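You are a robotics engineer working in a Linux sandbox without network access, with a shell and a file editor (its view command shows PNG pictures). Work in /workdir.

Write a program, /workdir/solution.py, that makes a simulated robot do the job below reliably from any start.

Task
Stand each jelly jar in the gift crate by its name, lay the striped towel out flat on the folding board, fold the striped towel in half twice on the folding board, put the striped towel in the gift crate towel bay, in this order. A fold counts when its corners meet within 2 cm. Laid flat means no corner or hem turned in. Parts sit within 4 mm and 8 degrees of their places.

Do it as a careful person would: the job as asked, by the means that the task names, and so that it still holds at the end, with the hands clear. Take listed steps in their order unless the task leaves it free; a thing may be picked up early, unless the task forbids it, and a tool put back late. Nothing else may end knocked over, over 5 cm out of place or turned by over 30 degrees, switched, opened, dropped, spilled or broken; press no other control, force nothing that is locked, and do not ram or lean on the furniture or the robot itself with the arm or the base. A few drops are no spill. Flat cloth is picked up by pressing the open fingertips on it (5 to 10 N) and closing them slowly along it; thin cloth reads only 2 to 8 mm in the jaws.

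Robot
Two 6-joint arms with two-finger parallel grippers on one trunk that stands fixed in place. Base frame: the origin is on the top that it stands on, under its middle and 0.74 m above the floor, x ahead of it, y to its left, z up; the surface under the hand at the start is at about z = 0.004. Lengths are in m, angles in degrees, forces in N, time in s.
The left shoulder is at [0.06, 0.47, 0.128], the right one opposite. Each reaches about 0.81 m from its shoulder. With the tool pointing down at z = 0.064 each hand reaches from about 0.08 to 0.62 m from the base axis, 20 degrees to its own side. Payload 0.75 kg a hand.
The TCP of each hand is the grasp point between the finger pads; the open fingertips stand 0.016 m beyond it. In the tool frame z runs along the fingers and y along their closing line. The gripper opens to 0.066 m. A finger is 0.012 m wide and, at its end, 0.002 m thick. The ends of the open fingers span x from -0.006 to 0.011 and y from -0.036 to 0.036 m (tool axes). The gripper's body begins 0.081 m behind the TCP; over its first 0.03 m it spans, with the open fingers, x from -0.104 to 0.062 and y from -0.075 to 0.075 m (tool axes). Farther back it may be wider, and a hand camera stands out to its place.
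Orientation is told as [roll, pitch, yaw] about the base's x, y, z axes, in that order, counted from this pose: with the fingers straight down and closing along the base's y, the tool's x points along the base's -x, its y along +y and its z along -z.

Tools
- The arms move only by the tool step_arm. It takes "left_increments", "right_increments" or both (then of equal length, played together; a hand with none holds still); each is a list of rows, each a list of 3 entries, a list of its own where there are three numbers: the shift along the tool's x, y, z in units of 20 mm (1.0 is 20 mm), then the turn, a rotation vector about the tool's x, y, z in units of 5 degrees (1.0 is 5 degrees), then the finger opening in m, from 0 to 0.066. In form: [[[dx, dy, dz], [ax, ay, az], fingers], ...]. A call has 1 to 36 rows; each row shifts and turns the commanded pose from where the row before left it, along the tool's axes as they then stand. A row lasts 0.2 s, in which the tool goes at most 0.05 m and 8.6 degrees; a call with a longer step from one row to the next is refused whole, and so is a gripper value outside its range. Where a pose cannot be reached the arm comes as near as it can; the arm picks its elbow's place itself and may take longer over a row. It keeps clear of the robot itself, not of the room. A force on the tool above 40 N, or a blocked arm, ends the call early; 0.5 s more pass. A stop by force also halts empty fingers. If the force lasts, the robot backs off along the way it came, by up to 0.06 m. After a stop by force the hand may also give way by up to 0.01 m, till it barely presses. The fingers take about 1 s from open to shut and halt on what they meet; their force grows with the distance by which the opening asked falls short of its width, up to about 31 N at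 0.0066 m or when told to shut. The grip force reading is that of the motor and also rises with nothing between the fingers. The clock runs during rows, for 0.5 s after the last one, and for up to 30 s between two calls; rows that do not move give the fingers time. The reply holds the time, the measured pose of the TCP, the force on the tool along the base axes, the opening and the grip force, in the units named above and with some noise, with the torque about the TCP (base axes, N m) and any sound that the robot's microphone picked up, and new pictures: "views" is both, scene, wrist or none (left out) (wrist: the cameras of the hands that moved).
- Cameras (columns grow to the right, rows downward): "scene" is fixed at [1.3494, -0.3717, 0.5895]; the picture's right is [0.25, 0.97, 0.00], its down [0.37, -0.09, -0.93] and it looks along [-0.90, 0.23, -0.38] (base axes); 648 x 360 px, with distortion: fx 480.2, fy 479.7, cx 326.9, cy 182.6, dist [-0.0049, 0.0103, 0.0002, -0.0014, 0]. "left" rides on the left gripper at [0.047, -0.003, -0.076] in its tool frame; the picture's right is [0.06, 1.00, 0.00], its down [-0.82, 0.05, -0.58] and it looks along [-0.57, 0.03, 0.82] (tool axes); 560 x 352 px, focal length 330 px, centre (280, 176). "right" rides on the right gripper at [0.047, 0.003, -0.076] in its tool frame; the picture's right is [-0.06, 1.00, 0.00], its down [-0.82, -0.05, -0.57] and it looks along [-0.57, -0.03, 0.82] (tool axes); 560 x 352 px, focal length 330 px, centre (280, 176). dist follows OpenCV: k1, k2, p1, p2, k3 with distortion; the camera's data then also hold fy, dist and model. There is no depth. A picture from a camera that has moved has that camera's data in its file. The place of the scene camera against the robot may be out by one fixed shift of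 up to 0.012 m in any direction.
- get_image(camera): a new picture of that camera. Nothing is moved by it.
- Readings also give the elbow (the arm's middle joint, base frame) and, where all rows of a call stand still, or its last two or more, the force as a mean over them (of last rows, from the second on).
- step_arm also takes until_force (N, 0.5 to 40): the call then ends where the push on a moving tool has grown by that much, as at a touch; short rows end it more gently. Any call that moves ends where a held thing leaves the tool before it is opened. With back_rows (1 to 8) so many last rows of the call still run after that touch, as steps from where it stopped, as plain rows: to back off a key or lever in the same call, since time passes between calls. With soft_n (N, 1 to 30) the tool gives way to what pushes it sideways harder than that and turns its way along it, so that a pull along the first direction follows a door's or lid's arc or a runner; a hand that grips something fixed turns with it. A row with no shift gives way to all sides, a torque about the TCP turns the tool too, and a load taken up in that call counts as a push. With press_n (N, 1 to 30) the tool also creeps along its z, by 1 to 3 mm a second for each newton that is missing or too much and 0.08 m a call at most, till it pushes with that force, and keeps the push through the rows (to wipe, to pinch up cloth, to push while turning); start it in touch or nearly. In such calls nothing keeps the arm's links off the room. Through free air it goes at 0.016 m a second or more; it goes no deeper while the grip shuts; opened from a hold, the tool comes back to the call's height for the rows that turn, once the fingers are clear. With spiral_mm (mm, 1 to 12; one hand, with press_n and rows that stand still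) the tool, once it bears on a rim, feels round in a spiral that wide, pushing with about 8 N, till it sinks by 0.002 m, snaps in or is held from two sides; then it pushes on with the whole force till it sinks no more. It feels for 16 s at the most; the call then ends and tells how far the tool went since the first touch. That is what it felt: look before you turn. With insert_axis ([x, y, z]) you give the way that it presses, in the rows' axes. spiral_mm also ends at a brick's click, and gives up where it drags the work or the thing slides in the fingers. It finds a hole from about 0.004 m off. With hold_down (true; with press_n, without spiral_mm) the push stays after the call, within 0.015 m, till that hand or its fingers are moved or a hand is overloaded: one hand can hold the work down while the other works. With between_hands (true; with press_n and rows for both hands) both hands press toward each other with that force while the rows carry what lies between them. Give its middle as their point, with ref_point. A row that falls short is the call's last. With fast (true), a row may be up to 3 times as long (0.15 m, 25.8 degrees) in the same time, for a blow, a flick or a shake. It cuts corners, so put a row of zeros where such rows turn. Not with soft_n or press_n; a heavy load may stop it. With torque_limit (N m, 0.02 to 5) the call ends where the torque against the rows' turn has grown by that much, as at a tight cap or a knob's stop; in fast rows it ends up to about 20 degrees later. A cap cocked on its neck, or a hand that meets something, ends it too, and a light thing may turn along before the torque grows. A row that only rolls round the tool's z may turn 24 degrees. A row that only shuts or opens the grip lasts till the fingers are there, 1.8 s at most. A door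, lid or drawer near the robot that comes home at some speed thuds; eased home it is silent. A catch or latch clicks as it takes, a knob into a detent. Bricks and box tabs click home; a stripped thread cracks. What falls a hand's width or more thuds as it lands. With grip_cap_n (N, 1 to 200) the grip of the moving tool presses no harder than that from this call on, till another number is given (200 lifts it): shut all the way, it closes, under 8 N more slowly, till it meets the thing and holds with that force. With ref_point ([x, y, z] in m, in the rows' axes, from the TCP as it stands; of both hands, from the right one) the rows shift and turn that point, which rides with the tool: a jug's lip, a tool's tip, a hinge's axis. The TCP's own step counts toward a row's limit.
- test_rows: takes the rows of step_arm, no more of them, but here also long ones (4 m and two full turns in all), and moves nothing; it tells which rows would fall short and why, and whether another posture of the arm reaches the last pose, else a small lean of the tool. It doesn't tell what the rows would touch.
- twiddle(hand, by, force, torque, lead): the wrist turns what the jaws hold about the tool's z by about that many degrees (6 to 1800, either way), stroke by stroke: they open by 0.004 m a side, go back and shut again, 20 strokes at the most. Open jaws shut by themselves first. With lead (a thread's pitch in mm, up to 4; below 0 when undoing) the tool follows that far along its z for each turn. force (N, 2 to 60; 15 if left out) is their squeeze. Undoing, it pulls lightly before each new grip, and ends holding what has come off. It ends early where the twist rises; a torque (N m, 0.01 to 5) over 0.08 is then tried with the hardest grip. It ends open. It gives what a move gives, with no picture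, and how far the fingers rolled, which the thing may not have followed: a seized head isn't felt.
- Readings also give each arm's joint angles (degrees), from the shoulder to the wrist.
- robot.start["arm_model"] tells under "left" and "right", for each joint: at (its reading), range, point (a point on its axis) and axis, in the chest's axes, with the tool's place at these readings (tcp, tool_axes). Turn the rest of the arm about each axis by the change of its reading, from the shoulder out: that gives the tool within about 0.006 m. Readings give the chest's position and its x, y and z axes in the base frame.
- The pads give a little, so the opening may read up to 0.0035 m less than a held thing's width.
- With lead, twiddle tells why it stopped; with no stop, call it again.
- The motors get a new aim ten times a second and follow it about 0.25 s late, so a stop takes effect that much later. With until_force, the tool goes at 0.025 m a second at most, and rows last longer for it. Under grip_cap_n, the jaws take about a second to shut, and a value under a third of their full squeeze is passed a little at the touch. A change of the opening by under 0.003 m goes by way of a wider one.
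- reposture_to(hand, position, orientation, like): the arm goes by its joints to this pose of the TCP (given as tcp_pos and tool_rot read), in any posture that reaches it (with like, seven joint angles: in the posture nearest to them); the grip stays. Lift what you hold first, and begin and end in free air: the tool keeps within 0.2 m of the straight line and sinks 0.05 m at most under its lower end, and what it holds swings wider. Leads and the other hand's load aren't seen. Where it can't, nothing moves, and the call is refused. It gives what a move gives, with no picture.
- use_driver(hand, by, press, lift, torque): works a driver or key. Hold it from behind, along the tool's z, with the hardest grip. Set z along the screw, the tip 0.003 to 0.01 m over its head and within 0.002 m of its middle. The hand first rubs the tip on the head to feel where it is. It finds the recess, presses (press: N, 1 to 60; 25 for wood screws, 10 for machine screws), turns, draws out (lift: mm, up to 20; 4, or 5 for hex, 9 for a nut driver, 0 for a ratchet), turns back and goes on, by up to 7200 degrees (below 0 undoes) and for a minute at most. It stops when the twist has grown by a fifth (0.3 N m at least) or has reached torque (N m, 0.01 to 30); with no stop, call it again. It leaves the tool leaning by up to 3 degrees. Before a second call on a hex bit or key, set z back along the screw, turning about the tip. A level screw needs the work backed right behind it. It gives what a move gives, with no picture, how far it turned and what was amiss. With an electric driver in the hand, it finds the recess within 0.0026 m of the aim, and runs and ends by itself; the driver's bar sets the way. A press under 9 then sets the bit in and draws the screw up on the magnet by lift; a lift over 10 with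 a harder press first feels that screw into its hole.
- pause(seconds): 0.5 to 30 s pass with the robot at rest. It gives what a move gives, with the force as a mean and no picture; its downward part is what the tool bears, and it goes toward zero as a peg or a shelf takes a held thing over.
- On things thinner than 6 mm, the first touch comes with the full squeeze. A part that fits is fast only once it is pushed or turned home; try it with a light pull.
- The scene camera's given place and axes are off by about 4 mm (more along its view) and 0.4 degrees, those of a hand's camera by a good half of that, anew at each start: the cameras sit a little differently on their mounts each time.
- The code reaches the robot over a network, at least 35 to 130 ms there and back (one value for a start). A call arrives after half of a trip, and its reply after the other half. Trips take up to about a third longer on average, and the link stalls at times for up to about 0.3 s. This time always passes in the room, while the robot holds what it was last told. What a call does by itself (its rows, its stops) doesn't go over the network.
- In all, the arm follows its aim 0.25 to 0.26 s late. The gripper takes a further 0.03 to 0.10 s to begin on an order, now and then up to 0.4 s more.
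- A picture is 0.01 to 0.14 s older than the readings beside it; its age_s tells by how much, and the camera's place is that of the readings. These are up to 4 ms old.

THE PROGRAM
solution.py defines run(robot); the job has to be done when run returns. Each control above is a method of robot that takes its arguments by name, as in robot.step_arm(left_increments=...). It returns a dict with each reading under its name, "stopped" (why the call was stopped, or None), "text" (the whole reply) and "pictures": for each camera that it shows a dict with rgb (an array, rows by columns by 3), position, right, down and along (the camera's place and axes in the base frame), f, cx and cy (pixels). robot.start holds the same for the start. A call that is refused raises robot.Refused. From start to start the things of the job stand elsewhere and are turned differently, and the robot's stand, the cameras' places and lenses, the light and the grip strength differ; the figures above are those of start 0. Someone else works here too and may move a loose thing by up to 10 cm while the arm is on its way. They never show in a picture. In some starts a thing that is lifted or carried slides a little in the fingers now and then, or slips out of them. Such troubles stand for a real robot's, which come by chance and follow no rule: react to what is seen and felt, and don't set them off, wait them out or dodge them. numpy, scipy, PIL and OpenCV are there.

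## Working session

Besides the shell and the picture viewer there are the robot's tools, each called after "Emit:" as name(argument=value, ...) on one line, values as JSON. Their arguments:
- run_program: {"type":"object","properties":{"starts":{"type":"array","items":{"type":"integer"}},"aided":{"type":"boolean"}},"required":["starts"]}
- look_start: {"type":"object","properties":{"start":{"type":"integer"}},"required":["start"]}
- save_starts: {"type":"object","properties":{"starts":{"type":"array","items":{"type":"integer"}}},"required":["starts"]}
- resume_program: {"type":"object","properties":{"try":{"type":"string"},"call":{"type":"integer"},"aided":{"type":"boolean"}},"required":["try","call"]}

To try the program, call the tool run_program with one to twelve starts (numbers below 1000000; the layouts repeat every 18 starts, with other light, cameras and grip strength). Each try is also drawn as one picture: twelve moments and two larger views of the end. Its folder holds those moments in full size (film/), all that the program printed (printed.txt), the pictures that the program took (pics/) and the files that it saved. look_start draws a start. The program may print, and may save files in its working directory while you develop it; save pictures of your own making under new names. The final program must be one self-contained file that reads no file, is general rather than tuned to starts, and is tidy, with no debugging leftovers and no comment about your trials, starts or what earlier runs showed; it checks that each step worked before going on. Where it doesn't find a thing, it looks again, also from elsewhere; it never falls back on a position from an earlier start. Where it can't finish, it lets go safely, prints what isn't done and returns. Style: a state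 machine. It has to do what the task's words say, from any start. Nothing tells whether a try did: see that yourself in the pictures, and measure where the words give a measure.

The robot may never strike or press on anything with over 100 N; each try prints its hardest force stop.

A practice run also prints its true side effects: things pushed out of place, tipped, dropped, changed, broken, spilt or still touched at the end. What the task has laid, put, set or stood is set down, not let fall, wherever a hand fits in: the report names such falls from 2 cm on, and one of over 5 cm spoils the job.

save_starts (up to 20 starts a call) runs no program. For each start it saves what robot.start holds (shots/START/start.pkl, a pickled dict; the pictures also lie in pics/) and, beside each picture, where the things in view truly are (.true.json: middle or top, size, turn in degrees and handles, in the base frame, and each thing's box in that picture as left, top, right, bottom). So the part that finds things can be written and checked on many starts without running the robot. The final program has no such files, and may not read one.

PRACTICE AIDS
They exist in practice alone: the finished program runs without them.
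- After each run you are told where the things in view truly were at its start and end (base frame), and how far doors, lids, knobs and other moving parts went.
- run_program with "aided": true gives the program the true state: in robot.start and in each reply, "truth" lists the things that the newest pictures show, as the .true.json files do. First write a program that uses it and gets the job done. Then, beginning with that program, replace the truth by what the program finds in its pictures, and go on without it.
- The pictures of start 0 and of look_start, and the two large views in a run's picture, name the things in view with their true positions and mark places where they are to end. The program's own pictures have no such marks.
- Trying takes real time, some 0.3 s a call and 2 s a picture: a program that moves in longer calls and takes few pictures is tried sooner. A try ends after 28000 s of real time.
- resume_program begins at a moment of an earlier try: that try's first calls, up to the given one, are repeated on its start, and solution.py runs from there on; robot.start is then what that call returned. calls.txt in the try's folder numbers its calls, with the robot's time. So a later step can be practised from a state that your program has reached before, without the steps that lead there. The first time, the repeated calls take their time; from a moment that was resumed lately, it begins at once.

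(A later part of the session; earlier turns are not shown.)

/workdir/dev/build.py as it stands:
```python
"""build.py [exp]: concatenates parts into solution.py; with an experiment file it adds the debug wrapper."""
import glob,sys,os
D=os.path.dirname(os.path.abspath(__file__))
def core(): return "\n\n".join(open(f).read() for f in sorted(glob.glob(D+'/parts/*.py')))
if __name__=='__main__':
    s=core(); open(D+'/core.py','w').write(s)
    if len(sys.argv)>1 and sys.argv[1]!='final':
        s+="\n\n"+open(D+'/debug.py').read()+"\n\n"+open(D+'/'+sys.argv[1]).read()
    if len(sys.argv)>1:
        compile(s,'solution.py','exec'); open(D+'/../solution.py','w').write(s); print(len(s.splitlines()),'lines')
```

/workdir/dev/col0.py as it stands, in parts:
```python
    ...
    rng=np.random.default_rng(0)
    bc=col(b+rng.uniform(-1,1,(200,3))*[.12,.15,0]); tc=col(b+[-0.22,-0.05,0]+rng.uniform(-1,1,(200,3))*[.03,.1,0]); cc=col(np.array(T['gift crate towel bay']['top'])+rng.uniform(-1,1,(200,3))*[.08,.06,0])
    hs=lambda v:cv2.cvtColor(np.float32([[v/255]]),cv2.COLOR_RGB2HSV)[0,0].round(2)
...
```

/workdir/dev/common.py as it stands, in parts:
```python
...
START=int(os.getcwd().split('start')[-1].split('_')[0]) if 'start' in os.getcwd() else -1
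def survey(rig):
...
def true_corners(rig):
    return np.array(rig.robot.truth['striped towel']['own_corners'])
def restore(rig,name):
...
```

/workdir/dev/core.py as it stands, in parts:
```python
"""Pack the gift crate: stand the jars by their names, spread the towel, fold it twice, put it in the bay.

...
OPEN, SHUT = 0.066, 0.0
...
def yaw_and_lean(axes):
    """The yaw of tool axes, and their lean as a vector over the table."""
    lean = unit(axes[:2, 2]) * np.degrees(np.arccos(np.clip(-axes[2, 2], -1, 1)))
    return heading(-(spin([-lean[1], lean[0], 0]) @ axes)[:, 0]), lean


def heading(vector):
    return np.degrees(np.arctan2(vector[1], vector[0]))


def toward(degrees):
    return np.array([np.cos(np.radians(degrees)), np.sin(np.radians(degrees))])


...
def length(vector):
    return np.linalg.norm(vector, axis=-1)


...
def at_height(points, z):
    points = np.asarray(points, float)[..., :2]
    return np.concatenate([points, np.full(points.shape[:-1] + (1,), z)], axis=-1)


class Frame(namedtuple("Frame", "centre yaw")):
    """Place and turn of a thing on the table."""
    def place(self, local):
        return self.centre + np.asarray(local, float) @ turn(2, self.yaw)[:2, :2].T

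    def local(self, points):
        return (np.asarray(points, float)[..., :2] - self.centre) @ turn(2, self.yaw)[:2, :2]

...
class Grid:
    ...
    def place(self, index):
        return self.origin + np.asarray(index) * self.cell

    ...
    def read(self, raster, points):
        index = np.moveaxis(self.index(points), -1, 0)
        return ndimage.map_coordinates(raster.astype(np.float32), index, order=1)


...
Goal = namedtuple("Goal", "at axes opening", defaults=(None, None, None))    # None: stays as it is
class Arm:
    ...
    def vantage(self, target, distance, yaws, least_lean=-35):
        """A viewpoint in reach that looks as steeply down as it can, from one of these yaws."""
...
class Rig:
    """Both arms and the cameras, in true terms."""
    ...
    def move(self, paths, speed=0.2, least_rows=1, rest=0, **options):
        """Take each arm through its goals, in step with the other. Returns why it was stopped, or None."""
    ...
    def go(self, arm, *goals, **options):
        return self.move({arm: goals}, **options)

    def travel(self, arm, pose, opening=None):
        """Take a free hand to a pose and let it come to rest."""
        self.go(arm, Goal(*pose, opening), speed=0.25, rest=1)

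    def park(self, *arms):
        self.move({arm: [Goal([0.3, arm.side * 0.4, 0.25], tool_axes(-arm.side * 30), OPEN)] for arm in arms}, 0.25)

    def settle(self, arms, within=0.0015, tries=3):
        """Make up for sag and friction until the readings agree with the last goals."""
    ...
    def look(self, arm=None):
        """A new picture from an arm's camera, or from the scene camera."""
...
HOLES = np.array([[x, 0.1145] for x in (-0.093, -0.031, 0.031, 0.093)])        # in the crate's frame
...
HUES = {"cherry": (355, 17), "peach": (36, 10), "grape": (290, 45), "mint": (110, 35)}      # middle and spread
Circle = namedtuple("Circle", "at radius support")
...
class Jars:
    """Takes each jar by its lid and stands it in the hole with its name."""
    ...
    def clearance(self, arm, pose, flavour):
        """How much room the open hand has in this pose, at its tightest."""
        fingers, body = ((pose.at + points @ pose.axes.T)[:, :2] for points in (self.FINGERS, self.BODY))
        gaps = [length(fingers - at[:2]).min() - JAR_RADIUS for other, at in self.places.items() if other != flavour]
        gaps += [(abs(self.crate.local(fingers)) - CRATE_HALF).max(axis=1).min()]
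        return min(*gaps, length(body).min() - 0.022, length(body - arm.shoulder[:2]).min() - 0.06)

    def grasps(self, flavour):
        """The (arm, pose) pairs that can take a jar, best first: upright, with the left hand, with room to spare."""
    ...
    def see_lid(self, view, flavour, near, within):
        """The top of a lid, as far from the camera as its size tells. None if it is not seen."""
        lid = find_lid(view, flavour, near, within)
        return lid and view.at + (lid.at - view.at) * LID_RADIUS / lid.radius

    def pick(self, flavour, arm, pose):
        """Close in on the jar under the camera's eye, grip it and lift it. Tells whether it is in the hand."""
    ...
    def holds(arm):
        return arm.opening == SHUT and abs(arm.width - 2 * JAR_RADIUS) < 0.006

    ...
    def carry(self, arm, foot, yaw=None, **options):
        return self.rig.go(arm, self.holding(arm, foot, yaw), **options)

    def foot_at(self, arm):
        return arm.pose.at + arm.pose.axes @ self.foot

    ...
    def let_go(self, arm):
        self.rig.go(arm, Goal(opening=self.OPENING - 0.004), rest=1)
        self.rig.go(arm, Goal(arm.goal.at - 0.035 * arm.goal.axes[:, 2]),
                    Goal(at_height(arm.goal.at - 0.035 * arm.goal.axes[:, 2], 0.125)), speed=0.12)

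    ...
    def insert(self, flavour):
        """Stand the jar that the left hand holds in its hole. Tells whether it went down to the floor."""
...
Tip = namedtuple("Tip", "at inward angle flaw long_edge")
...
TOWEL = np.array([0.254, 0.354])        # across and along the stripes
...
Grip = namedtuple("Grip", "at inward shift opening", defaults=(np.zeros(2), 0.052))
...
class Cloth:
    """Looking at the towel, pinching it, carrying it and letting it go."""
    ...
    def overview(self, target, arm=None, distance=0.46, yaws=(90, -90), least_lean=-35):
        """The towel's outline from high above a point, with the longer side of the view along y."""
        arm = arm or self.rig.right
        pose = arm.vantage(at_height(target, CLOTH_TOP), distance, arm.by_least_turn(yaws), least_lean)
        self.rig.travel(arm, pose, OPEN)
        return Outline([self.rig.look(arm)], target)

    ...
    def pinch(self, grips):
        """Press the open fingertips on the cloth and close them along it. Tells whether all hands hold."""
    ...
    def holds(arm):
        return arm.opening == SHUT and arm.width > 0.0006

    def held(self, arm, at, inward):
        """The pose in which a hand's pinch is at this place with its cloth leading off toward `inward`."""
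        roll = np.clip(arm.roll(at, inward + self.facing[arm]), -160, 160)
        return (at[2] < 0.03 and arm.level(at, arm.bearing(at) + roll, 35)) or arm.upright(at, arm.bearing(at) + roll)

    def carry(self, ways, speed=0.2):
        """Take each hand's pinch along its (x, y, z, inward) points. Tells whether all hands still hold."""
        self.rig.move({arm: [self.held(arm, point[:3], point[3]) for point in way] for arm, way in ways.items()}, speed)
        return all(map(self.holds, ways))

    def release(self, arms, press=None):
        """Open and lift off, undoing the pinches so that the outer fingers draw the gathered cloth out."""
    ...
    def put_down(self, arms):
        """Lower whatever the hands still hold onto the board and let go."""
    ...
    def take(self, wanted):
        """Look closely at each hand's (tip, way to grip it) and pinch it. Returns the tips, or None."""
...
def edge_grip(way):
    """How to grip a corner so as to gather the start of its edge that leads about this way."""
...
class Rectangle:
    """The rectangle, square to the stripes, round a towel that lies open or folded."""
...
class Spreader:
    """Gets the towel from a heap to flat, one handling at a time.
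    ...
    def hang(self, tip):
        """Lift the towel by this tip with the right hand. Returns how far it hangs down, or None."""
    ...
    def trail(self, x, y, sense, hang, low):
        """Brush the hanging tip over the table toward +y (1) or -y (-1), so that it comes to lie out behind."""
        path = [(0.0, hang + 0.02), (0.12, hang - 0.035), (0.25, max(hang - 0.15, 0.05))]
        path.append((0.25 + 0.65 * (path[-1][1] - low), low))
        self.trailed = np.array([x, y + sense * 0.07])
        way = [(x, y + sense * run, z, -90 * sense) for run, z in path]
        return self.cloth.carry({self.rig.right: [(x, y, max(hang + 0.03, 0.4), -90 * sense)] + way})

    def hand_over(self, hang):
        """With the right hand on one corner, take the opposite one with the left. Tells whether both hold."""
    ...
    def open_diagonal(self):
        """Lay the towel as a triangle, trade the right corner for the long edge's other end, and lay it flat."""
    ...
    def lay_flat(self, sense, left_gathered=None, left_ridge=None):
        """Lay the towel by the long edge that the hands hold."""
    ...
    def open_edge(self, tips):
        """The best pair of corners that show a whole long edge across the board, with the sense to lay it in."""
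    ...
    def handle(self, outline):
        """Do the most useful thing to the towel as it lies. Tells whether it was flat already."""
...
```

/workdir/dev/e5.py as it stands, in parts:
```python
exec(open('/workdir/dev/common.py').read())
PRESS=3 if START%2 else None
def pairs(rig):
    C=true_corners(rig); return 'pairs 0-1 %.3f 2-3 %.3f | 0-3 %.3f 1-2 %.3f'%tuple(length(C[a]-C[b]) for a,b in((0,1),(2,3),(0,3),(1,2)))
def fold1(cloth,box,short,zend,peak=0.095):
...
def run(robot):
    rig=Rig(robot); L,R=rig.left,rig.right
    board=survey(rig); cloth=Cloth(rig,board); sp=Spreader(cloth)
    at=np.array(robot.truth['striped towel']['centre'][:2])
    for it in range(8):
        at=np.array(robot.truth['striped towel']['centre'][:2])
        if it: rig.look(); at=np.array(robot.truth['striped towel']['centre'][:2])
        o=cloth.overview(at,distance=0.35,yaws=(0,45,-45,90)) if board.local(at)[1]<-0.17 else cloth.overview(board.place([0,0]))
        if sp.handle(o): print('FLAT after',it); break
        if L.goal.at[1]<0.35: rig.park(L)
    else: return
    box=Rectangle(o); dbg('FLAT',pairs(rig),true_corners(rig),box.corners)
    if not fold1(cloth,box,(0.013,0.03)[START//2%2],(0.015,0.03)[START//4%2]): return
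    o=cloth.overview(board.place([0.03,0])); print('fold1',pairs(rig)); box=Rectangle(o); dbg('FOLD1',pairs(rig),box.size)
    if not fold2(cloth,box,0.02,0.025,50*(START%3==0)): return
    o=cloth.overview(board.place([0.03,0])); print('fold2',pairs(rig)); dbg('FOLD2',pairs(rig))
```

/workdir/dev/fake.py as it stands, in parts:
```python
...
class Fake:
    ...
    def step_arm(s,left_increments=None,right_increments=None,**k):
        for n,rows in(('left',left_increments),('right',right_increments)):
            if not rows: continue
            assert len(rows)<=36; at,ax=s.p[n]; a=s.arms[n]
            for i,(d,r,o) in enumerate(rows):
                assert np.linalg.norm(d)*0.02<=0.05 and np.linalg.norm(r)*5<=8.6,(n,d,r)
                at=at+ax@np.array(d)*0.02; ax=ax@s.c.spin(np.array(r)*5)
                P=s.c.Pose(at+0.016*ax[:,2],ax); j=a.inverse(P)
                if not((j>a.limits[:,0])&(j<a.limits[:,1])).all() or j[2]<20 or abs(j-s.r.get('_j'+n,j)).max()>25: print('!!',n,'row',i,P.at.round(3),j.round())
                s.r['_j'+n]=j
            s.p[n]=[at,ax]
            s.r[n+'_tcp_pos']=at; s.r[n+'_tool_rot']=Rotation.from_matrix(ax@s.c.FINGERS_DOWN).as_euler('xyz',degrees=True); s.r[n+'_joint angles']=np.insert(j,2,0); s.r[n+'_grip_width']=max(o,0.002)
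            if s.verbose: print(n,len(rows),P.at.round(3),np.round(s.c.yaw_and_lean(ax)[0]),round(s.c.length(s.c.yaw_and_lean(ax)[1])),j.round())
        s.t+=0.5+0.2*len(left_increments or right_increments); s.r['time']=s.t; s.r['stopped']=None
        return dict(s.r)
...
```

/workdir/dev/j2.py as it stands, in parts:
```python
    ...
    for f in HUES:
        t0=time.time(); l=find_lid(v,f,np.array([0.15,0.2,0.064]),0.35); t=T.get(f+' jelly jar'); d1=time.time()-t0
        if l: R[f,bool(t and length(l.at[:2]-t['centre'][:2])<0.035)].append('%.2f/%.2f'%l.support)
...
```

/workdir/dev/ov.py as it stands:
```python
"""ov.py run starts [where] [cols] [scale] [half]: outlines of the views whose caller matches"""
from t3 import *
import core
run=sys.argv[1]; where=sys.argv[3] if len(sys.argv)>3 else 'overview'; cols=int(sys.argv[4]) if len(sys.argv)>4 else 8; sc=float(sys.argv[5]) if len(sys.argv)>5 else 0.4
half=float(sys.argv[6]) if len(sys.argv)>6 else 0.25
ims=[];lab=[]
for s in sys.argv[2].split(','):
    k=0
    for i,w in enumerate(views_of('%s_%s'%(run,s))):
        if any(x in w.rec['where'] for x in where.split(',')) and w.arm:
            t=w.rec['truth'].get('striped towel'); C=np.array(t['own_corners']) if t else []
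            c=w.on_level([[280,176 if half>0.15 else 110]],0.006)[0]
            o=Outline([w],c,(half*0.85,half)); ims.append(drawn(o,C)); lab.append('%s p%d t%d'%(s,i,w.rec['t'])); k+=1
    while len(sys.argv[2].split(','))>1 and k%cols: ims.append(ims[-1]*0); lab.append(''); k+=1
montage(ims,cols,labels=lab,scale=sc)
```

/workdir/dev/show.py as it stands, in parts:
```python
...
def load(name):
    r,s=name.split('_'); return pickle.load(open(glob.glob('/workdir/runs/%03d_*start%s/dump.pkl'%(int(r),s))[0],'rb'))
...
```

```bash
cd /workdir/dev; cat > e6.py <<'E'
exec(open('/workdir/dev/common.py').read())
PRESS=3 if START%2 else None
ACROSS=START%3!=0
def TRUE(rig,f):
    t=rig.robot.truth.get(f+' jelly jar'); return t and (t['centre'],t['tilt'],t['foot_top_z'])
def pairs(rig):
    C=true_corners(rig); return 'pairs 0-1 %.3f 2-3 %.3f | 0-3 %.3f 1-2 %.3f'%tuple(length(C[a]-C[b]) for a,b in((0,1),(2,3),(0,3),(1,2)))
def fold1(cloth,box,short,zend,peak=0.095):
    rig=cloth.rig; L,R=rig.arms
    tips=cloth.take({L:(box.tips[3],edge_grip(-box.along)),R:(box.tips[0],edge_grip(box.along))})
    if not tips: return False
    ways={}
    for a,k in((L,2),(R,1)):
        s=a.goal.at[:2]; e=box.tips[k].at-short*box.across-a.side*cloth.GATHERED*box.along
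        ways[a]=[(*(s+u*(e-s)),z,box.frame.yaw) for u,z in((0.1,0.05),(0.3,peak*0.9),(0.5,peak),(0.7,peak*0.8),(0.9,zend+0.015),(1,zend))]
    cloth.carry({a:w[:3] for a,w in ways.items()},0.12); rig.look(); rig.look(R)
    cloth.carry({a:w[3:] for a,w in ways.items()},0.12); rig.settle([L,R],0.003,1); rig.look(); rig.look(R)
    cloth.release([L,R]); rig.look(R); rig.park(L)
    return True
def fold2(cloth,box,short,zend,peak=0.13):
    rig=cloth.rig; L,R=rig.arms; way=box.along
    s=box.frame.centre-way*(box.size[1]/2-0.014); e=box.frame.centre+way*(box.size[1]/2-short)
    if not cloth.pinch({R:Grip(s,way,np.zeros(2),0.062)}): cloth.put_down([R]); return False
    rig.look(R); h=heading(way)
    P=[cloth.held(R,[*(s+u*(e-s)),z],h) for u,z in((0.1,0.05),(0.3,peak*0.9),(0.5,peak),(0.7,peak*0.8),(0.9,zend+0.02),(1,zend))]
    rig.go(R,*P[:3],speed=0.12); rig.look()
    rig.go(R,*P[3:],speed=0.12); rig.look(); rig.look(R)
    cloth.release([R]); return True
def stow(cloth,o,bay):
    rig=cloth.rig; L,R=rig.arms; lo,hi=np.percentile(o.points,[1,99],axis=0); rig.park(R)
    if not cloth.pinch({L:Grip(np.array([lo[0]+0.02,(lo[1]+hi[1])/2+0.01]),toward(-90),np.zeros(2),0.066)}): cloth.put_down([L]); return False
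    x,y=L.goal.at[:2]; cloth.carry({L:[(x+0.02,y,0.08,-90),(x+0.03,y,0.17,-90)]},0.1); rig.look(); rig.look(L)
    cloth.carry({L:[(*bay,0.17,-45),(bay[0],bay[1]+0.07,0.15,0),(bay[0],bay[1]+0.065,0.11,0),(bay[0],bay[1]+0.02,0.06,0),(bay[0],bay[1]-0.025,0.02,0)]},0.1); rig.look()
    cloth.release([L]); cloth.overview(bay,L,0.35,(0,)); return True
def towel(robot,rig,board):
    L,R=rig.arms; cloth=Cloth(rig,board); sp=Spreader(cloth)
    for it in range(8):
        if robot.t>330: return
        if it: rig.look()
        at=np.array(robot.truth['striped towel']['centre'][:2])
        o=cloth.overview(at,distance=0.35,yaws=(0,45,-45,90)) if board.local(at)[1]<-0.17 else cloth.overview(board.place([0,0])*0.5+at*0.5)
        if sp.handle(o): print('FLAT after',it); break
        if L.goal.at[1]<0.35: rig.park(L)
    else: return
    box=Rectangle(o); dbg('FLAT',pairs(rig),true_corners(rig),box.corners)
    if not fold1(cloth,box,0.03,(0.015,0.03)[START//2%2]): return
    o=cloth.overview(board.place([0.03,0])); print('fold1',pairs(rig)); box=Rectangle(o); dbg('FOLD1',pairs(rig),box.size)
    if not fold2(cloth,box,0.03,0.025): return
    o=cloth.overview(board.place([0.03,0.03])); print('fold2',pairs(rig)); dbg('FOLD2',pairs(rig))
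    stow(cloth,o,np.array(robot.truth['gift crate towel bay']['top'][:2])); dbg('STOW',pairs(rig))
def jars(robot,rig,board):
    L,R=rig.arms; J=Jars(rig,board); T=robot.truth
    for arm,t,yaws in((R,(0.08,-0.1),(90,)),(L,(0.33,0.3),(0,)),(L,(0.12,0.25),(-90,-45)),(L,(0.1,0.05),(-90,))):
        rig.travel(arm,arm.vantage(at_height(t,0.05),0.42,yaws),OPEN); rig.look(arm)
        if arm is R: rig.park(R)
    J.crate=Frame(np.array(T['gift crate']['centre'][:2]),T['gift crate']['yaw']-90); J.holes=dict(zip(HUES,range(4)))
    rig.travel(L,L.vantage(at_height(J.crate.place([0,0.1]),0.04),0.3,(0,))); rig.look(L)
    for f in HUES:
        for attempt in range(3):
            rig.look()
            for g in HUES:
                c=T[g+' jelly jar']['centre']
                if c[2]<0.035: J.places[g]=at_height(c,0.064)
            if c[2] and T[f+' jelly jar']['centre'][2]>0.035: J.places[f]=at_height(T[f+' jelly jar']['centre'],0.068)
            G=J.grasps(f)
            if not G: dbg('NOGRASP',f); break
            arm,pose=G[0]; y,l=yaw_and_lean(pose.axes); dbg('GRASP',f,arm.name,y,l,J.clearance(arm,pose,f))
            rig.go(arm,Goal(at_height(arm.goal.at,max(arm.goal.at[2],0.14))))
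            if not J.pick(f,arm,pose): continue
            if arm is R or length(l)>1:
                J.set_aside(f,arm)
                if arm is R: rig.park(R)
                continue
            ok=J.insert(f); dbg('INSERT',f,ok)
            if not ok and J.holds(L): J.carry(L,at_height(J.foot_at(L),J.CARRY_HEIGHT)); J.set_aside(f,L); continue
            J.let_go(L); v=rig.look(L); dbg('DONE',f,J.see_lid(v,f,at_height(J.crate.place(HOLES[J.holes[f]]),0.07),0.02),TRUE(rig,f)); break
    rig.park(L); rig.look()
@harness
def run(robot):
    rig=Rig(robot); board=survey(rig)
    for f in(towel,jars):
        try: f(robot,rig,board)
        except Exception as e: dbg(_tb.format_exc()); print('EXC',f.__name__,repr(e))
        rig.move({a:[Goal(opening=OPEN)] for a in rig.arms},rest=2); rig.park(*rig.arms)
E
cat > t4.py <<'E'
import core,json,glob,sys; from core import *; from fake import Fake
core.dbg=dbg=lambda *a:None; core.PRESS=3
src=open('e6.py').read().split('@harness')[0].split('\n',3)[3]; exec(src); core.TRUE=lambda *a:None
if 'c' in sys.argv[1]:
  for c in[(0.31,-0.195),(0.26,-0.195),(0.31,-0.045)]:
   for core.ACROSS in(True,False):
    print('==',c,core.ACROSS)
    f=Fake(core); rig=Rig(f); L,R=rig.arms; board=Frame(np.array(c),0.); cloth=Cloth(rig,board); sp=Spreader(cloth)
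    for a in rig.arms: a.fingers=np.zeros((352,560),bool)
    rig.park(L,R)
    T=lambda p,h,l=45:Tip(np.array(p),toward(h),90,10,toward(h+l))
    cl=cloth.close_look; cloth.close_look=lambda arm,tip,g:(cl(arm,tip,g),tip)[1]
    ov=cloth.overview
    for h in range(0,360,90):
        sp.hang(T([0.35,-0.45],h)); sp.trail(0.3,min(c[1]-0.24,-0.38),1,0.36,0.015); cloth.release([R])
    for h,sense in((90,-1),(-90,1)):
        sp.hang(T([0.3,-0.35],h))
        cloth.overview=lambda t,*a,**k:(ov(t,*a,**k),type('o',(),{'tips':lambda s:[T(t,-90)]})())[1]
        print('over',sp.hand_over(0.42))
        cloth.overview=lambda t,*a,**k:(ov(t,*a,**k),type('o',(),{'tips':lambda s:[T([0.38,c[1]-0.085],170,-45) if sense<0 else T([0.22,c[1]-0.085],10,45)]})())[1]
        core.Hanging=lambda *a:type('h',(),dict(length=0.4,stripes=-sense))
        print('diag',sp.open_diagonal()); rig.park(L)
    cloth.overview=ov; B=np.maximum(board.centre+[0.005,0.008],[0.275,-1])
    y=toward(90); tips=[T(B+[-.127,-.177],45),T(B+[.127,-.177],135,-45),T(B+[.127,.177],-135),T(B+[-.127,.177],-45,-45)]
    for tt in([tips[0],tips[3]],tips[1:3]):
        w,s=sp.open_edge(tt); print('edge',s,end=' ')
        if w: cloth.take(w); sp.lay_flat(s)
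    box=type('b',(),dict(tips=tips,along=y,across=toward(0),frame=Frame(B+[0.063,0],0),size=TOWEL))
    print(fold1(cloth,box,0.03,0.015),fold2(cloth,box,0.03,0.025),stow(cloth,type('o',(),dict(points=B+np.array([[0,0],[.127,.177]]))),board.centre+[0.035,0.337]),f.t)
if 'j' in sys.argv[1]:
  for s in range(18):
    T={}
    for fn in glob.glob('/workdir/shots/%d/pics/*.true.json'%s):
        for t in json.load(open(fn))['things']: T[t['name']]=t
    f=Fake(core,s); f.truth=T; f.shut=0.043; rig=Rig(f); L,R=rig.arms; rig.park(L,R); out=[]
    Jars.see_lid=lambda self,v,fl,near,w:near; core.find_hole=lambda v,n:Circle(at_height(n,0.037),0,1)
    sa=Jars.set_aside
    def set_aside(self,fl,arm): sa(self,fl,arm); T[fl+' jelly jar']['centre']=[*self.places[fl][:2],0.036]
    Jars.set_aside=set_aside
    dbg=lambda *a:out.append('%s %s y%.0f l%.0f c%.0f'%(a[1][:2],a[2][0],a[3],length(a[4]),1e3*a[5]) if a[0]=='GRASP' else 'NONE' if a[0]=='NOGRASP' else '')
    jars(f,rig,Frame(np.array(T['folding board']['top'][:2]),0.)); print(s,' | '.join(x for x in out if x),round(f.t)); Jars.set_aside=sa
E
sed -i "s/max(o,0.002)/max(o,getattr(s,'shut',0.002))/" fake.py; python t4.py c 2>&1 | tail -70
```

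```text
== (0.31, -0.195) True
over True
diag True
over True
diag True
edge -1 edge 1 !! left row 4 [ 0.406 -0.028  0.013] [ 55.  67.  16.   2.  95. -35.]
!! left row 5 [ 0.406 -0.028  0.013] [ 55.  67.  16.   2.  95. -35.]
!! left row 6 [ 0.406 -0.028  0.013] [ 55.  67.  16.   2.  95. -35.]
True True True 360.4999999999999
== (0.31, -0.195) False
over True
diag True
over True
diag True
edge -1 edge 1 True True True 357.49999999999994
== (0.26, -0.195) True
over True
diag True
over True
diag True
edge -1 edge 1 True True True 359.09999999999985
== (0.26, -0.195) False
over True
diag True
over True
diag True
edge -1 edge 1 True True True 357.0999999999999
== (0.31, -0.045) True
over True
diag True
over True
diag True
edge -1 edge 1 True True True 357.29999999999995
== (0.31, -0.045) False
over True
diag True
over True
diag True
edge -1 edge 1 True True True 363.7
```

```bash
cd /workdir/dev; python t4.py j 2>&1 | tail -70
```

```text
0 ch l y-27 l0 c12 | pe l y-46 l0 c41 | gr l y-81 l0 c18 | mi l y-29 l0 c28 84
1 ch l y-29 l0 c14 | pe l y-59 l0 c14 | gr l y-77 l0 c16 | mi l y-56 l0 c16 86
2 ch l y-28 l0 c29 | pe l y-35 l0 c13 | gr l y16 l0 c18 | mi l y-46 l0 c13 82
3 ch l y-30 l0 c39 | pe l y-35 l0 c18 | gr l y-56 l0 c44 | mi l y-54 l0 c17 85
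4 ch l y-15 l0 c30 | pe l y-48 l0 c11 | gr l y35 l0 c21 | mi l y-33 l0 c35 81
5 ch l y-35 l0 c19 | pe r y40 l0 c43 | pe l y-30 l0 c36 | gr l y-31 l0 c51 | mi l y-46 l0 c16 101
6 ch l y-62 l0 c58 | pe r y-52 l15 c21 | pe l y-36 l0 c37 | gr l y-66 l0 c14 | mi l y0 l0 c9 106
7 ch l y-50 l0 c26 | pe l y-51 l0 c23 | gr l y32 l0 c12 | mi l y-54 l0 c14 84
8 ch l y-61 l0 c61 | pe l y-47 l0 c21 | gr l y-25 l0 c34 | mi l y-20 l0 c21 85
9 ch l y-32 l0 c14 | pe l y-16 l0 c12 | gr l y-59 l0 c82 | mi l y-37 l0 c39 86
10 ch l y-63 l0 c40 | pe l y31 l0 c15 | gr l y-29 l0 c45 | mi l y-36 l0 c40 84
11 ch l y-61 l0 c39 | pe l y-36 l0 c32 | gr l y-52 l0 c14 | mi l y-32 l0 c48 84
12 ch l y-67 l0 c67 | pe l y-47 l0 c60 | gr l y59 l0 c14 | mi l y-29 l0 c47 86
13 ch l y-34 l0 c42 | pe l y-46 l0 c26 | gr l y-67 l0 c30 | mi l y-61 l0 c30 86
14 ch l y-36 l0 c46 | pe l y48 l0 c15 | gr l y-80 l0 c12 | mi l y-32 l0 c21 85
15 ch l y-47 l0 c38 | pe l y-17 l0 c11 | gr l y-47 l0 c19 | mi l y-30 l0 c34 85
16 ch l y-48 l0 c30 | pe l y-48 l0 c15 | gr l y-102 l0 c13 | mi l y-29 l0 c32 88
17 ch l y-45 l0 c16 | pe l y-44 l0 c31 | gr l y-27 l0 c21 | mi l y-32 l0 c26 82
```

```bash
cd /workdir/dev; python build.py e6.py
```

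```text
1383 lines
```

Emit:
run_program(starts=[0,1,2,3,4,5,6,7,9,10,14,16], aided=true)

```text
start 0: the program ran to its end; ended at 510 s after 311 calls; force stops 0; side effects: none; picture: runs/012_start0/film.png
truly, at the start (base frame, m): cherry jelly jar middle [0.158, 0.366, 0.032], turned 126.0 degrees; peach jelly jar middle [0.076, 0.221, 0.032], turned 45.0 degrees; grape jelly jar middle [0.002, 0.319, 0.032], turned 115.0 degrees; mint jelly jar middle [0.161, 0.205, 0.032], turned 68.0 degrees; striped towel middle [0.313, -0.366, 0.02], its own corners [[0.209, -0.391, 0.017], [0.257, -0.363, 0.001], [0.318, -0.275, 0.009], [0.277, -0.421, 0.001]], 23% lying open; folding board top [0.31, -0.095, 0.004], turned 90.0 degrees; gift crate towel bay top [0.345, 0.242, 0.006], turned 90.0 degrees; gift crate middle [0.345, 0.29, 0.021], turned 90.0 degrees
truly, at the end (base frame, m): cherry jelly jar middle [0.249, 0.404, 0.038], turned 147.0 degrees; peach jelly jar middle [0.313, 0.405, 0.038], turned 92.0 degrees; grape jelly jar middle [0.377, 0.406, 0.038], turned -165.0 degrees; mint jelly jar middle [0.436, 0.406, 0.038], turned 99.0 degrees; striped towel middle [0.317, -0.224, 0.017], its own corners [[0.305, -0.281, 0.005], [0.348, -0.334, 0.001], [0.253, -0.259, 0.025], [0.313, -0.152, 0.041]], 35% lying open; folding board top [0.31, -0.095, 0.004], turned 90.0 degrees; gift crate towel bay top [0.346, 0.245, 0.006], turned 91.0 degrees; gift crate middle [0.345, 0.293, 0.021], turned 91.0 degrees

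start 1: the program ran to its end; ended at 459 s after 269 calls; force stops 0; side effects: none; picture: runs/012_start1/film.png
truly, at the start (base frame, m): cherry jelly jar middle [0.156, 0.361, 0.032], turned -122.0 degrees; peach jelly jar middle [0.065, 0.113, 0.032], turned 1.0 degrees; grape jelly jar middle [0.068, 0.33, 0.032], turned -34.0 degrees; mint jelly jar middle [0.078, 0.176, 0.032], turned 83.0 degrees; striped towel middle [0.429, -0.373, 0.018], its own corners [[0.314, -0.39, 0.015], [0.369, -0.368, 0.001], [0.492, -0.298, 0.001], [0.475, -0.414, 0.045]], 26% lying open; folding board top [0.31, -0.095, 0.004], turned 90.0 degrees; gift crate towel bay top [0.345, 0.242, 0.006], turned 90.0 degrees; gift crate middle [0.345, 0.29, 0.021], turned 90.0 degrees
truly, at the end (base frame, m): cherry jelly jar middle [0.25, 0.401, 0.038], turned -94.0 degrees; peach jelly jar middle [0.309, 0.398, 0.038], turned 56.0 degrees; grape jelly jar middle [0.371, 0.398, 0.038], turned 34.0 degrees; mint jelly jar middle [0.435, 0.4, 0.038], turned 141.0 degrees; striped towel middle [0.3, -0.191, 0.017], its own corners [[0.357, -0.359, 0.012], [0.343, -0.229, 0.015], [0.305, 0.003, 0.011], [0.257, -0.133, 0.005]], 31% lying open; folding board top [0.31, -0.095, 0.004], turned 90.0 degrees; gift crate towel bay top [0.342, 0.238, 0.006], turned 90.0 degrees; gift crate middle [0.342, 0.286, 0.021], turned 90.0 degrees

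start 2: the program ran to its end; ended at 470 s after 325 calls; force stops 0; side effects: none; picture: runs/012_start2/film.png
truly, at the start (base frame, m): cherry jelly jar middle [0.16, 0.224, 0.032], turned 153.0 degrees; peach jelly jar middle [0.153, 0.114, 0.032], turned -76.0 degrees; grape jelly jar middle [0.217, 0.399, 0.032], turned -114.0 degrees; mint jelly jar middle [0.085, 0.084, 0.032], turned 101.0 degrees; striped towel middle [0.349, -0.545, 0.017], its own corners [[0.235, -0.59, 0.01], [0.293, -0.526, 0.001], [0.381, -0.439, 0.001], [0.393, -0.586, 0.041]], 30% lying open; folding board top [0.31, -0.195, 0.004], turned 90.0 degrees; gift crate towel bay top [0.345, 0.142, 0.006], turned 90.0 degrees; gift crate middle [0.345, 0.19, 0.021], turned 90.0 degrees
truly, at the end (base frame, m): cherry jelly jar middle [0.253, 0.303, 0.038], turned -179.0 degrees; peach jelly jar middle [0.315, 0.303, 0.038], turned -39.0 degrees; grape jelly jar middle [0.377, 0.303, 0.038], turned -129.0 degrees; mint jelly jar middle [0.439, 0.303, 0.038], turned 147.0 degrees; striped towel middle [0.32, -0.173, 0.007], its own corners [[0.19, -0.007, 0.005], [0.42, -0.01, 0.021], [0.436, -0.348, 0.007], [0.259, -0.328, 0.005]], 86% lying open; folding board top [0.31, -0.195, 0.004], turned 90.0 degrees; gift crate towel bay top [0.345, 0.142, 0.006], turned 90.0 degrees; gift crate middle [0.345, 0.19, 0.021], turned 90.0 degrees

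start 3: the program ran to its end; ended at 494 s after 341 calls; force stops 0; side effects: none; picture: runs/012_start3/film.png
truly, at the start (base frame, m): cherry jelly jar middle [0.149, 0.227, 0.032], turned 176.0 degrees; peach jelly jar middle [0.031, 0.119, 0.032], turned 179.0 degrees; grape jelly jar middle [0.039, 0.273, 0.032], turned 152.0 degrees; mint jelly jar middle [0.108, 0.044, 0.032], turned -102.0 degrees; striped towel middle [0.331, -0.417, 0.018], its own corners [[0.224, -0.436, 0.021], [0.273, -0.385, 0.001], [0.388, -0.351, 0.001], [0.367, -0.468, 0.042]], 26% lying open; folding board top [0.31, -0.145, 0.004], turned 90.0 degrees; gift crate towel bay top [0.345, 0.192, 0.006], turned 90.0 degrees; gift crate middle [0.345, 0.24, 0.021], turned 90.0 degrees
truly, at the end (base frame, m): cherry jelly jar middle [0.251, 0.351, 0.038], turned -154.0 degrees; peach jelly jar middle [0.313, 0.349, 0.038], turned -149.0 degrees; grape jelly jar middle [0.374, 0.351, 0.038], turned -151.0 degrees; mint jelly jar middle [0.435, 0.352, 0.038], turned -54.0 degrees; striped towel middle [0.371, -0.127, 0.014], its own corners [[0.2, -0.232, 0.022], [0.435, -0.301, 0.005], [0.405, 0.053, 0.005], [0.404, -0.058, 0.007]], 43% lying open; folding board top [0.31, -0.145, 0.004], turned 90.0 degrees; gift crate towel bay top [0.344, 0.189, 0.006], turned 90.0 degrees; gift crate middle [0.344, 0.237, 0.021], turned 90.0 degrees

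start 4: the program ran to its end; ended at 476 s after 313 calls; force stops 0; side effects: none; picture: runs/012_start4/film.png
truly, at the start (base frame, m): cherry jelly jar middle [0.167, 0.317, 0.032], turned 14.0 degrees; peach jelly jar middle [0.077, 0.075, 0.032], turned 22.0 degrees; grape jelly jar middle [0.284, 0.449, 0.032], turned -174.0 degrees; mint jelly jar middle [0.152, 0.177, 0.032], turned -70.0 degrees; striped towel middle [0.357, -0.492, 0.019], its own corners [[0.241, -0.507, 0.004], [0.3, -0.461, 0.001], [0.442, -0.417, 0.001], [0.325, -0.533, 0.007]], 24% lying open; folding board top [0.31, -0.145, 0.004], turned 90.0 degrees; gift crate towel bay top [0.345, 0.192, 0.006], turned 90.0 degrees; gift crate middle [0.345, 0.24, 0.021], turned 90.0 degrees
truly, at the end (base frame, m): cherry jelly jar middle [0.252, 0.352, 0.038], turned 31.0 degrees; peach jelly jar middle [0.314, 0.353, 0.038], turned 70.0 degrees; grape jelly jar middle [0.239, 0.016, 0.037], turned 81.0 degrees; mint jelly jar middle [0.436, 0.355, 0.038], turned -35.0 degrees; striped towel middle [0.295, -0.132, 0.007], its own corners [[0.381, 0.006, 0.005], [0.174, 0.01, 0.005], [0.18, -0.3, 0.005], [0.388, -0.289, 0.005]], 80% lying open; folding board top [0.31, -0.145, 0.004], turned 90.0 degrees; gift crate towel bay top [0.345, 0.192, 0.006], turned 90.0 degrees; gift crate middle [0.345, 0.24, 0.021], turned 90.0 degrees

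start 5: the program ran to its end; ended at 592 s after 405 calls; force stops 0; side effects: none; picture: runs/012_start5/film.png
truly, at the start (base frame, m): cherry jelly jar middle [0.167, 0.081, 0.032], turned -29.0 degrees; peach jelly jar middle [0.063, -0.129, 0.032], turned -46.0 degrees; grape jelly jar middle [0.127, 0.276, 0.032], turned 72.0 degrees; mint jelly jar middle [0.085, 0.074, 0.032], turned 36.0 degrees; striped towel middle [0.307, -0.465, 0.023], its own corners [[0.215, -0.511, 0.003], [0.257, -0.456, 0.003], [0.384, -0.395, 0.007], [0.27, -0.48, 0.046]], 21% lying open; folding board top [0.31, -0.195, 0.004], turned 90.0 degrees; gift crate towel bay top [0.345, 0.142, 0.006], turned 90.0 degrees; gift crate middle [0.345, 0.19, 0.021], turned 90.0 degrees
truly, at the end (base frame, m): cherry jelly jar middle [0.253, 0.3, 0.038], turned 8.0 degrees; peach jelly jar middle [0.315, 0.301, 0.038], turned -27.0 degrees; grape jelly jar middle [0.38, 0.302, 0.038], turned 96.0 degrees; mint jelly jar middle [0.442, 0.302, 0.038], turned 79.0 degrees; striped towel middle [0.329, -0.178, 0.01], its own corners [[0.386, -0.012, 0.021], [0.241, 0.004, 0.005], [0.211, -0.349, 0.005], [0.339, -0.354, 0.005]], 70% lying open; folding board top [0.31, -0.195, 0.004], turned 90.0 degrees; gift crate towel bay top [0.347, 0.14, 0.006], turned 90.0 degrees; gift crate middle [0.347, 0.188, 0.021], turned 90.0 degrees

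start 6: the program ran to its end; ended at 543 s after 361 calls; force stops 0; side effects: none; picture: runs/012_start6/film.png
truly, at the start (base frame, m): cherry jelly jar middle [0.002, 0.207, 0.032], turned 1.0 degrees; peach jelly jar middle [0.006, -0.094, 0.032], turned -90.0 degrees; grape jelly jar middle [0.071, 0.326, 0.032], turned -125.0 degrees; mint jelly jar middle [-0.002, 0.106, 0.032], turned 110.0 degrees; striped towel middle [0.358, -0.448, 0.02], its own corners [[0.266, -0.511, 0.003], [0.271, -0.437, 0.011], [0.416, -0.343, 0.005], [0.338, -0.448, 0.035]], 22% lying open; folding board top [0.26, -0.195, 0.004], turned 90.0 degrees; gift crate towel bay top [0.295, 0.142, 0.006], turned 90.0 degrees; gift crate middle [0.295, 0.19, 0.021], turned 90.0 degrees
truly, at the end (base frame, m): cherry jelly jar middle [0.2, 0.306, 0.038], turned 65.0 degrees; peach jelly jar middle [0.263, 0.306, 0.038], turned 80.0 degrees; grape jelly jar middle [0.323, 0.309, 0.038], turned -58.0 degrees; mint jelly jar middle [0.384, 0.307, 0.038], turned 101.0 degrees; striped towel middle [0.239, -0.174, 0.009], its own corners [[0.168, -0.075, 0.005], [0.268, -0.007, 0.005], [0.395, -0.319, 0.006], [0.146, -0.349, 0.005]], 77% lying open; folding board top [0.26, -0.195, 0.004], turned 90.0 degrees; gift crate towel bay top [0.295, 0.146, 0.006], turned 91.0 degrees; gift crate middle [0.294, 0.194, 0.021], turned 91.0 degrees

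start 7: the program ran to its end; ended at 507 s after 322 calls; force stops 0; side effects: none; picture: runs/012_start7/film.png
truly, at the start (base frame, m): cherry jelly jar middle [0.06, 0.251, 0.032], turned 95.0 degrees; peach jelly jar middle [0.053, 0.175, 0.032], turned -159.0 degrees; grape jelly jar middle [0.224, 0.447, 0.032], turned 153.0 degrees; mint jelly jar middle [0.103, 0.047, 0.032], turned 24.0 degrees; striped towel middle [0.4, -0.412, 0.02], its own corners [[0.287, -0.41, 0.011], [0.337, -0.403, 0.001], [0.423, -0.338, 0.009], [0.361, -0.43, 0.012]], 22% lying open; folding board top [0.31, -0.145, 0.004], turned 90.0 degrees; gift crate towel bay top [0.345, 0.192, 0.006], turned 90.0 degrees; gift crate middle [0.345, 0.24, 0.021], turned 90.0 degrees
truly, at the end (base frame, m): cherry jelly jar middle [0.249, 0.358, 0.038], turned 146.0 degrees; peach jelly jar middle [0.31, 0.357, 0.038], turned 138.0 degrees; grape jelly jar middle [0.224, 0.447, 0.032], turned 153.0 degrees; mint jelly jar middle [0.433, 0.36, 0.038], turned 79.0 degrees; striped towel middle [0.325, -0.144, 0.011], its own corners [[0.243, 0.016, 0.005], [0.415, 0.006, 0.005], [0.45, -0.3, 0.01], [0.214, -0.321, 0.006]], 76% lying open; folding board top [0.31, -0.145, 0.004], turned 90.0 degrees; gift crate towel bay top [0.341, 0.196, 0.006], turned 90.0 degrees; gift crate middle [0.341, 0.244, 0.021], turned 90.0 degrees

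start 9: the program ran to its end; ended at 684 s after 460 calls; force stops 0; side effects: none; picture: runs/012_start9/film.png
truly, at the start (base frame, m): cherry jelly jar middle [0.047, 0.101, 0.032], turned -165.0 degrees; peach jelly jar middle [0.095, -0.012, 0.032], turned 97.0 degrees; grape jelly jar middle [0.023, 0.236, 0.032], turned -84.0 degrees; mint jelly jar middle [0.135, 0.153, 0.032], turned -49.0 degrees; striped towel middle [0.383, -0.441, 0.019], its own corners [[0.288, -0.491, 0.005], [0.297, -0.42, 0.009], [0.428, -0.351, 0.001], [0.362, -0.478, 0.027]], 23% lying open; folding board top [0.31, -0.145, 0.004], turned 90.0 degrees; gift crate towel bay top [0.345, 0.192, 0.006], turned 90.0 degrees; gift crate middle [0.345, 0.24, 0.021], turned 90.0 degrees
truly, at the end (base frame, m): cherry jelly jar middle [0.257, 0.353, 0.038], turned 152.0 degrees; peach jelly jar middle [0.318, 0.354, 0.038], turned 113.0 degrees; grape jelly jar middle [0.383, 0.351, 0.038], turned -102.0 degrees; mint jelly jar middle [0.238, 0.016, 0.036], turned -159.0 degrees; striped towel middle [0.365, -0.159, 0.01], its own corners [[0.443, -0.041, 0.005], [0.311, 0.005, 0.018], [0.205, -0.296, 0.011], [0.429, -0.315, 0.006]], 77% lying open; folding board top [0.31, -0.145, 0.004], turned 90.0 degrees; gift crate middle [0.35, 0.238, 0.021], turned 90.0 degrees

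start 10: the program ran to its end; ended at 471 s after 311 calls; force stops 0; side effects: none; picture: runs/012_start10/film.png
truly, at the start (base frame, m): cherry jelly jar middle [-0.005, 0.184, 0.032], turned 110.0 degrees; peach jelly jar middle [0.067, 0.079, 0.032], turned -6.0 degrees; grape jelly jar middle [0.142, 0.261, 0.032], turned -78.0 degrees; mint jelly jar middle [0.136, 0.155, 0.032], turned -167.0 degrees; striped towel middle [0.373, -0.465, 0.02], its own corners [[0.278, -0.529, 0.017], [0.306, -0.462, 0.001], [0.388, -0.368, 0.001], [0.352, -0.523, 0.032]], 25% lying open; folding board top [0.31, -0.145, 0.004], turned 90.0 degrees; gift crate towel bay top [0.345, 0.192, 0.006], turned 90.0 degrees; gift crate middle [0.345, 0.24, 0.021], turned 90.0 degrees
truly, at the end (base frame, m): cherry jelly jar middle [0.253, 0.354, 0.038], turned 173.0 degrees; peach jelly jar middle [0.315, 0.355, 0.038], turned -37.0 degrees; grape jelly jar middle [0.377, 0.354, 0.038], turned -21.0 degrees; mint jelly jar middle [0.44, 0.356, 0.038], turned -131.0 degrees; striped towel middle [0.312, -0.176, 0.015], its own corners [[0.31, -0.07, 0.014], [0.27, -0.156, 0.007], [0.224, -0.209, 0.011], [0.403, -0.322, 0.008]], 33% lying open; folding board top [0.31, -0.145, 0.004], turned 90.0 degrees; gift crate middle [0.345, 0.24, 0.021], turned 90.0 degrees

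start 14: the program ran to its end; ended at 523 s after 318 calls; force stops 0; side effects: none; picture: runs/012_start14/film.png
truly, at the start (base frame, m): cherry jelly jar middle [0.108, 0.275, 0.032], turned -164.0 degrees; peach jelly jar middle [0.047, 0.091, 0.032], turned -88.0 degrees; grape jelly jar middle [0.035, 0.329, 0.032], turned -169.0 degrees; mint jelly jar middle [0.166, 0.151, 0.032], turned 122.0 degrees; striped towel middle [0.387, -0.465, 0.02], its own corners [[0.275, -0.493, 0.028], [0.326, -0.466, 0.001], [0.459, -0.406, 0.001], [0.387, -0.522, 0.019]], 27% lying open; folding board top [0.31, -0.145, 0.004], turned 90.0 degrees; gift crate towel bay top [0.345, 0.192, 0.006], turned 90.0 degrees; gift crate middle [0.345, 0.24, 0.021], turned 90.0 degrees
truly, at the end (base frame, m): cherry jelly jar middle [0.25, 0.358, 0.038], turned -126.0 degrees; peach jelly jar middle [0.31, 0.355, 0.038], turned -146.0 degrees; grape jelly jar middle [0.374, 0.359, 0.038], turned -88.0 degrees; mint jelly jar middle [0.433, 0.358, 0.038], turned 147.0 degrees; striped towel middle [0.312, -0.146, 0.007], its own corners [[0.422, -0.321, 0.008], [0.259, -0.288, 0.005], [0.285, 0.03, 0.005], [0.403, 0.02, 0.018]], 73% lying open; folding board top [0.31, -0.145, 0.004], turned 90.0 degrees; gift crate towel bay top [0.343, 0.195, 0.006], turned 90.0 degrees; gift crate middle [0.343, 0.243, 0.021], turned 90.0 degrees

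start 16: the program ran to its end; ended at 511 s after 310 calls; force stops 0; side effects: none; picture: runs/012_start16/film.png
truly, at the start (base frame, m): cherry jelly jar middle [0.069, 0.186, 0.032], turned 132.0 degrees; peach jelly jar middle [0.082, -0.059, 0.032], turned -18.0 degrees; grape jelly jar middle [0.032, 0.338, 0.032], turned -109.0 degrees; mint jelly jar middle [0.151, 0.23, 0.032], turned 87.0 degrees; striped towel middle [0.327, -0.432, 0.019], its own corners [[0.222, -0.465, 0.012], [0.274, -0.431, 0.001], [0.376, -0.351, 0.001], [0.318, -0.467, 0.03]], 22% lying open; folding board top [0.31, -0.145, 0.004], turned 90.0 degrees; gift crate towel bay top [0.345, 0.192, 0.006], turned 90.0 degrees; gift crate middle [0.345, 0.24, 0.021], turned 90.0 degrees
truly, at the end (base frame, m): cherry jelly jar middle [0.255, 0.359, 0.038], turned -179.0 degrees; peach jelly jar middle [0.316, 0.359, 0.038], turned 34.0 degrees; grape jelly jar middle [0.379, 0.362, 0.038], turned -7.0 degrees; mint jelly jar middle [0.438, 0.36, 0.038], turned 115.0 degrees; striped towel middle [0.333, -0.121, 0.006], its own corners [[0.217, -0.297, 0.005], [0.457, -0.301, 0.005], [0.458, 0.054, 0.006], [0.212, 0.05, 0.005]], 96% lying open; folding board top [0.31, -0.145, 0.004], turned 90.0 degrees; gift crate towel bay top [0.347, 0.199, 0.006], turned 90.0 degrees; gift crate middle [0.347, 0.247, 0.021], turned 90.0 degrees
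```

```bash
cd /workdir/dev; for s in 0 1 2 3 4 5 6 7 9 10 14 16; do echo "== $s $(grep -c Traceback ../runs/012_start$s/dbg.txt) $(tail -1 ../runs/012_start$s/dbg.txt): $(grep -E '^(HANDLE|HANG|APEX|OPEN)' ../runs/012_start$s/dbg.txt | awk '{printf "%s %.5s | ", substr($1,1,4), $2}')"; done; python ov.py 12 0,1,2,3,4,5,6,7,9,10,14,16 'overview<towel' 7 0.3
```

```text
== 0 0 real time 1242: HAND 0.2 | HANG 0.368 | APEX -19.2 | HAND 0.61 | HAND 0.63 | HANG 0.250 | HAND 0.36 | HANG 0.275 | HAND 0.39 | HANG 0.292 | HAND 0.42 | HANG 0.341 | HAND 0.43 | HANG 0.207 | 
== 1 0 real time 956: HAND 0.26 | HANG 0.310 | HAND 0.42 | HANG None | HAND 0.42 | HANG 0.332 | HAND 0.38 | HANG 0.306 | HAND 0.45 | HANG 0.301 | HAND 0.36 | HANG None | HAND 0.37 | HANG None | HAND 0.37 | HANG 0.351 | 
== 2 0 real time 994: HAND 0.28 | HANG 0.374 | APEX -29.5 | HAND 0.8 | HAND 0.79 | HAND 0.86 | OPEN Frame | HAND 0.84 | HAND 0.88 | OPEN Frame | HAND 0.9 | OPEN Frame | 
== 3 0 real time 1169: HAND 0.25 | HANG 0.276 | HAND 0.4 | HANG 0.382 | APEX -35.5 | HAND 0.67 | HAND 0.7 | HAND 0.86 | OPEN Frame | HAND 0.84 | HANG 0.370 | APEX 8.511 | 
== 4 0 real time 983: HAND 0.22 | HANG 0.334 | HAND 0.33 | HANG 0.308 | HAND 0.37 | HANG 0.352 | HAND 0.49 | HANG 0.358 | HAND 0.5 | HANG 0.382 | APEX -24.3 | HAND 0.81 | 
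== 5 0 real time 1274: HAND 0.2 | HANG 0.384 | APEX -3.63 | APEX -3.63 | HAND 0.37 | HANG 0.367 | HAND 0.44 | HANG 0.339 | HAND 0.36 | HANG 0.417 | APEX -26.4 | HAND 0.86 | OPEN Frame | HAND 0.81 | 
== 6 0 real time 1211: HAND 0.2 | HANG 0.389 | APEX -33.9 | HAND 0.84 | HAND 0.67 | HANG 0.342 | HAND 0.54 | HANG None | HAND 0.53 | HANG 0.369 | APEX 15.43 | HAND 0.75 | 
== 7 0 real time 1147: HAND 0.21 | HANG 0.201 | HAND 0.3 | HANG None | HAND 0.31 | HANG 0.378 | APEX -10.6 | HAND 0.53 | HANG None | HAND 0.53 | HANG None | HAND 0.54 | HANG None | HAND 0.53 | HANG 0.370 | APEX 25.69 | 
== 9 0 real time 1415: HAND 0.22 | HANG 0.250 | HAND 0.35 | HANG 0.443 | APEX -23.6 | HAND 0.81 | HAND 0.86 | OPEN Frame | HANG 0.331 | HAND 0.33 | HANG None | HAND 0.34 | HANG 0.383 | APEX 10.22 | 
== 10 0 real time 1221: HAND 0.24 | HANG 0.378 | APEX -19.1 | HAND 0.36 | HANG 0.418 | APEX -4.56 | HAND 0.64 | HANG 0.402 | HAND 0.24 | HANG 0.344 | HAND 0.39 | HANG 0.226 | 
== 14 0 real time 1097: HAND 0.25 | HANG 0.359 | HAND 0.45 | HANG 0.257 | HAND 0.49 | HANG 0.361 | HAND 0.45 | HANG 0.431 | APEX 15.34 | HAND 0.61 | HAND 0.63 | HAND 0.85 | OPEN Frame | 
== 16 0 real time 1149: HAND 0.21 | HANG 0.217 | HAND 0.31 | HANG 0.290 | HAND 0.39 | HANG 0.344 | HAND 0.36 | HANG None | HAND 0.36 | HANG 0.371 | APEX -3.99 | HAND 0.85 | OPEN Frame | HAND 0.85 | OPEN Frame | 
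```

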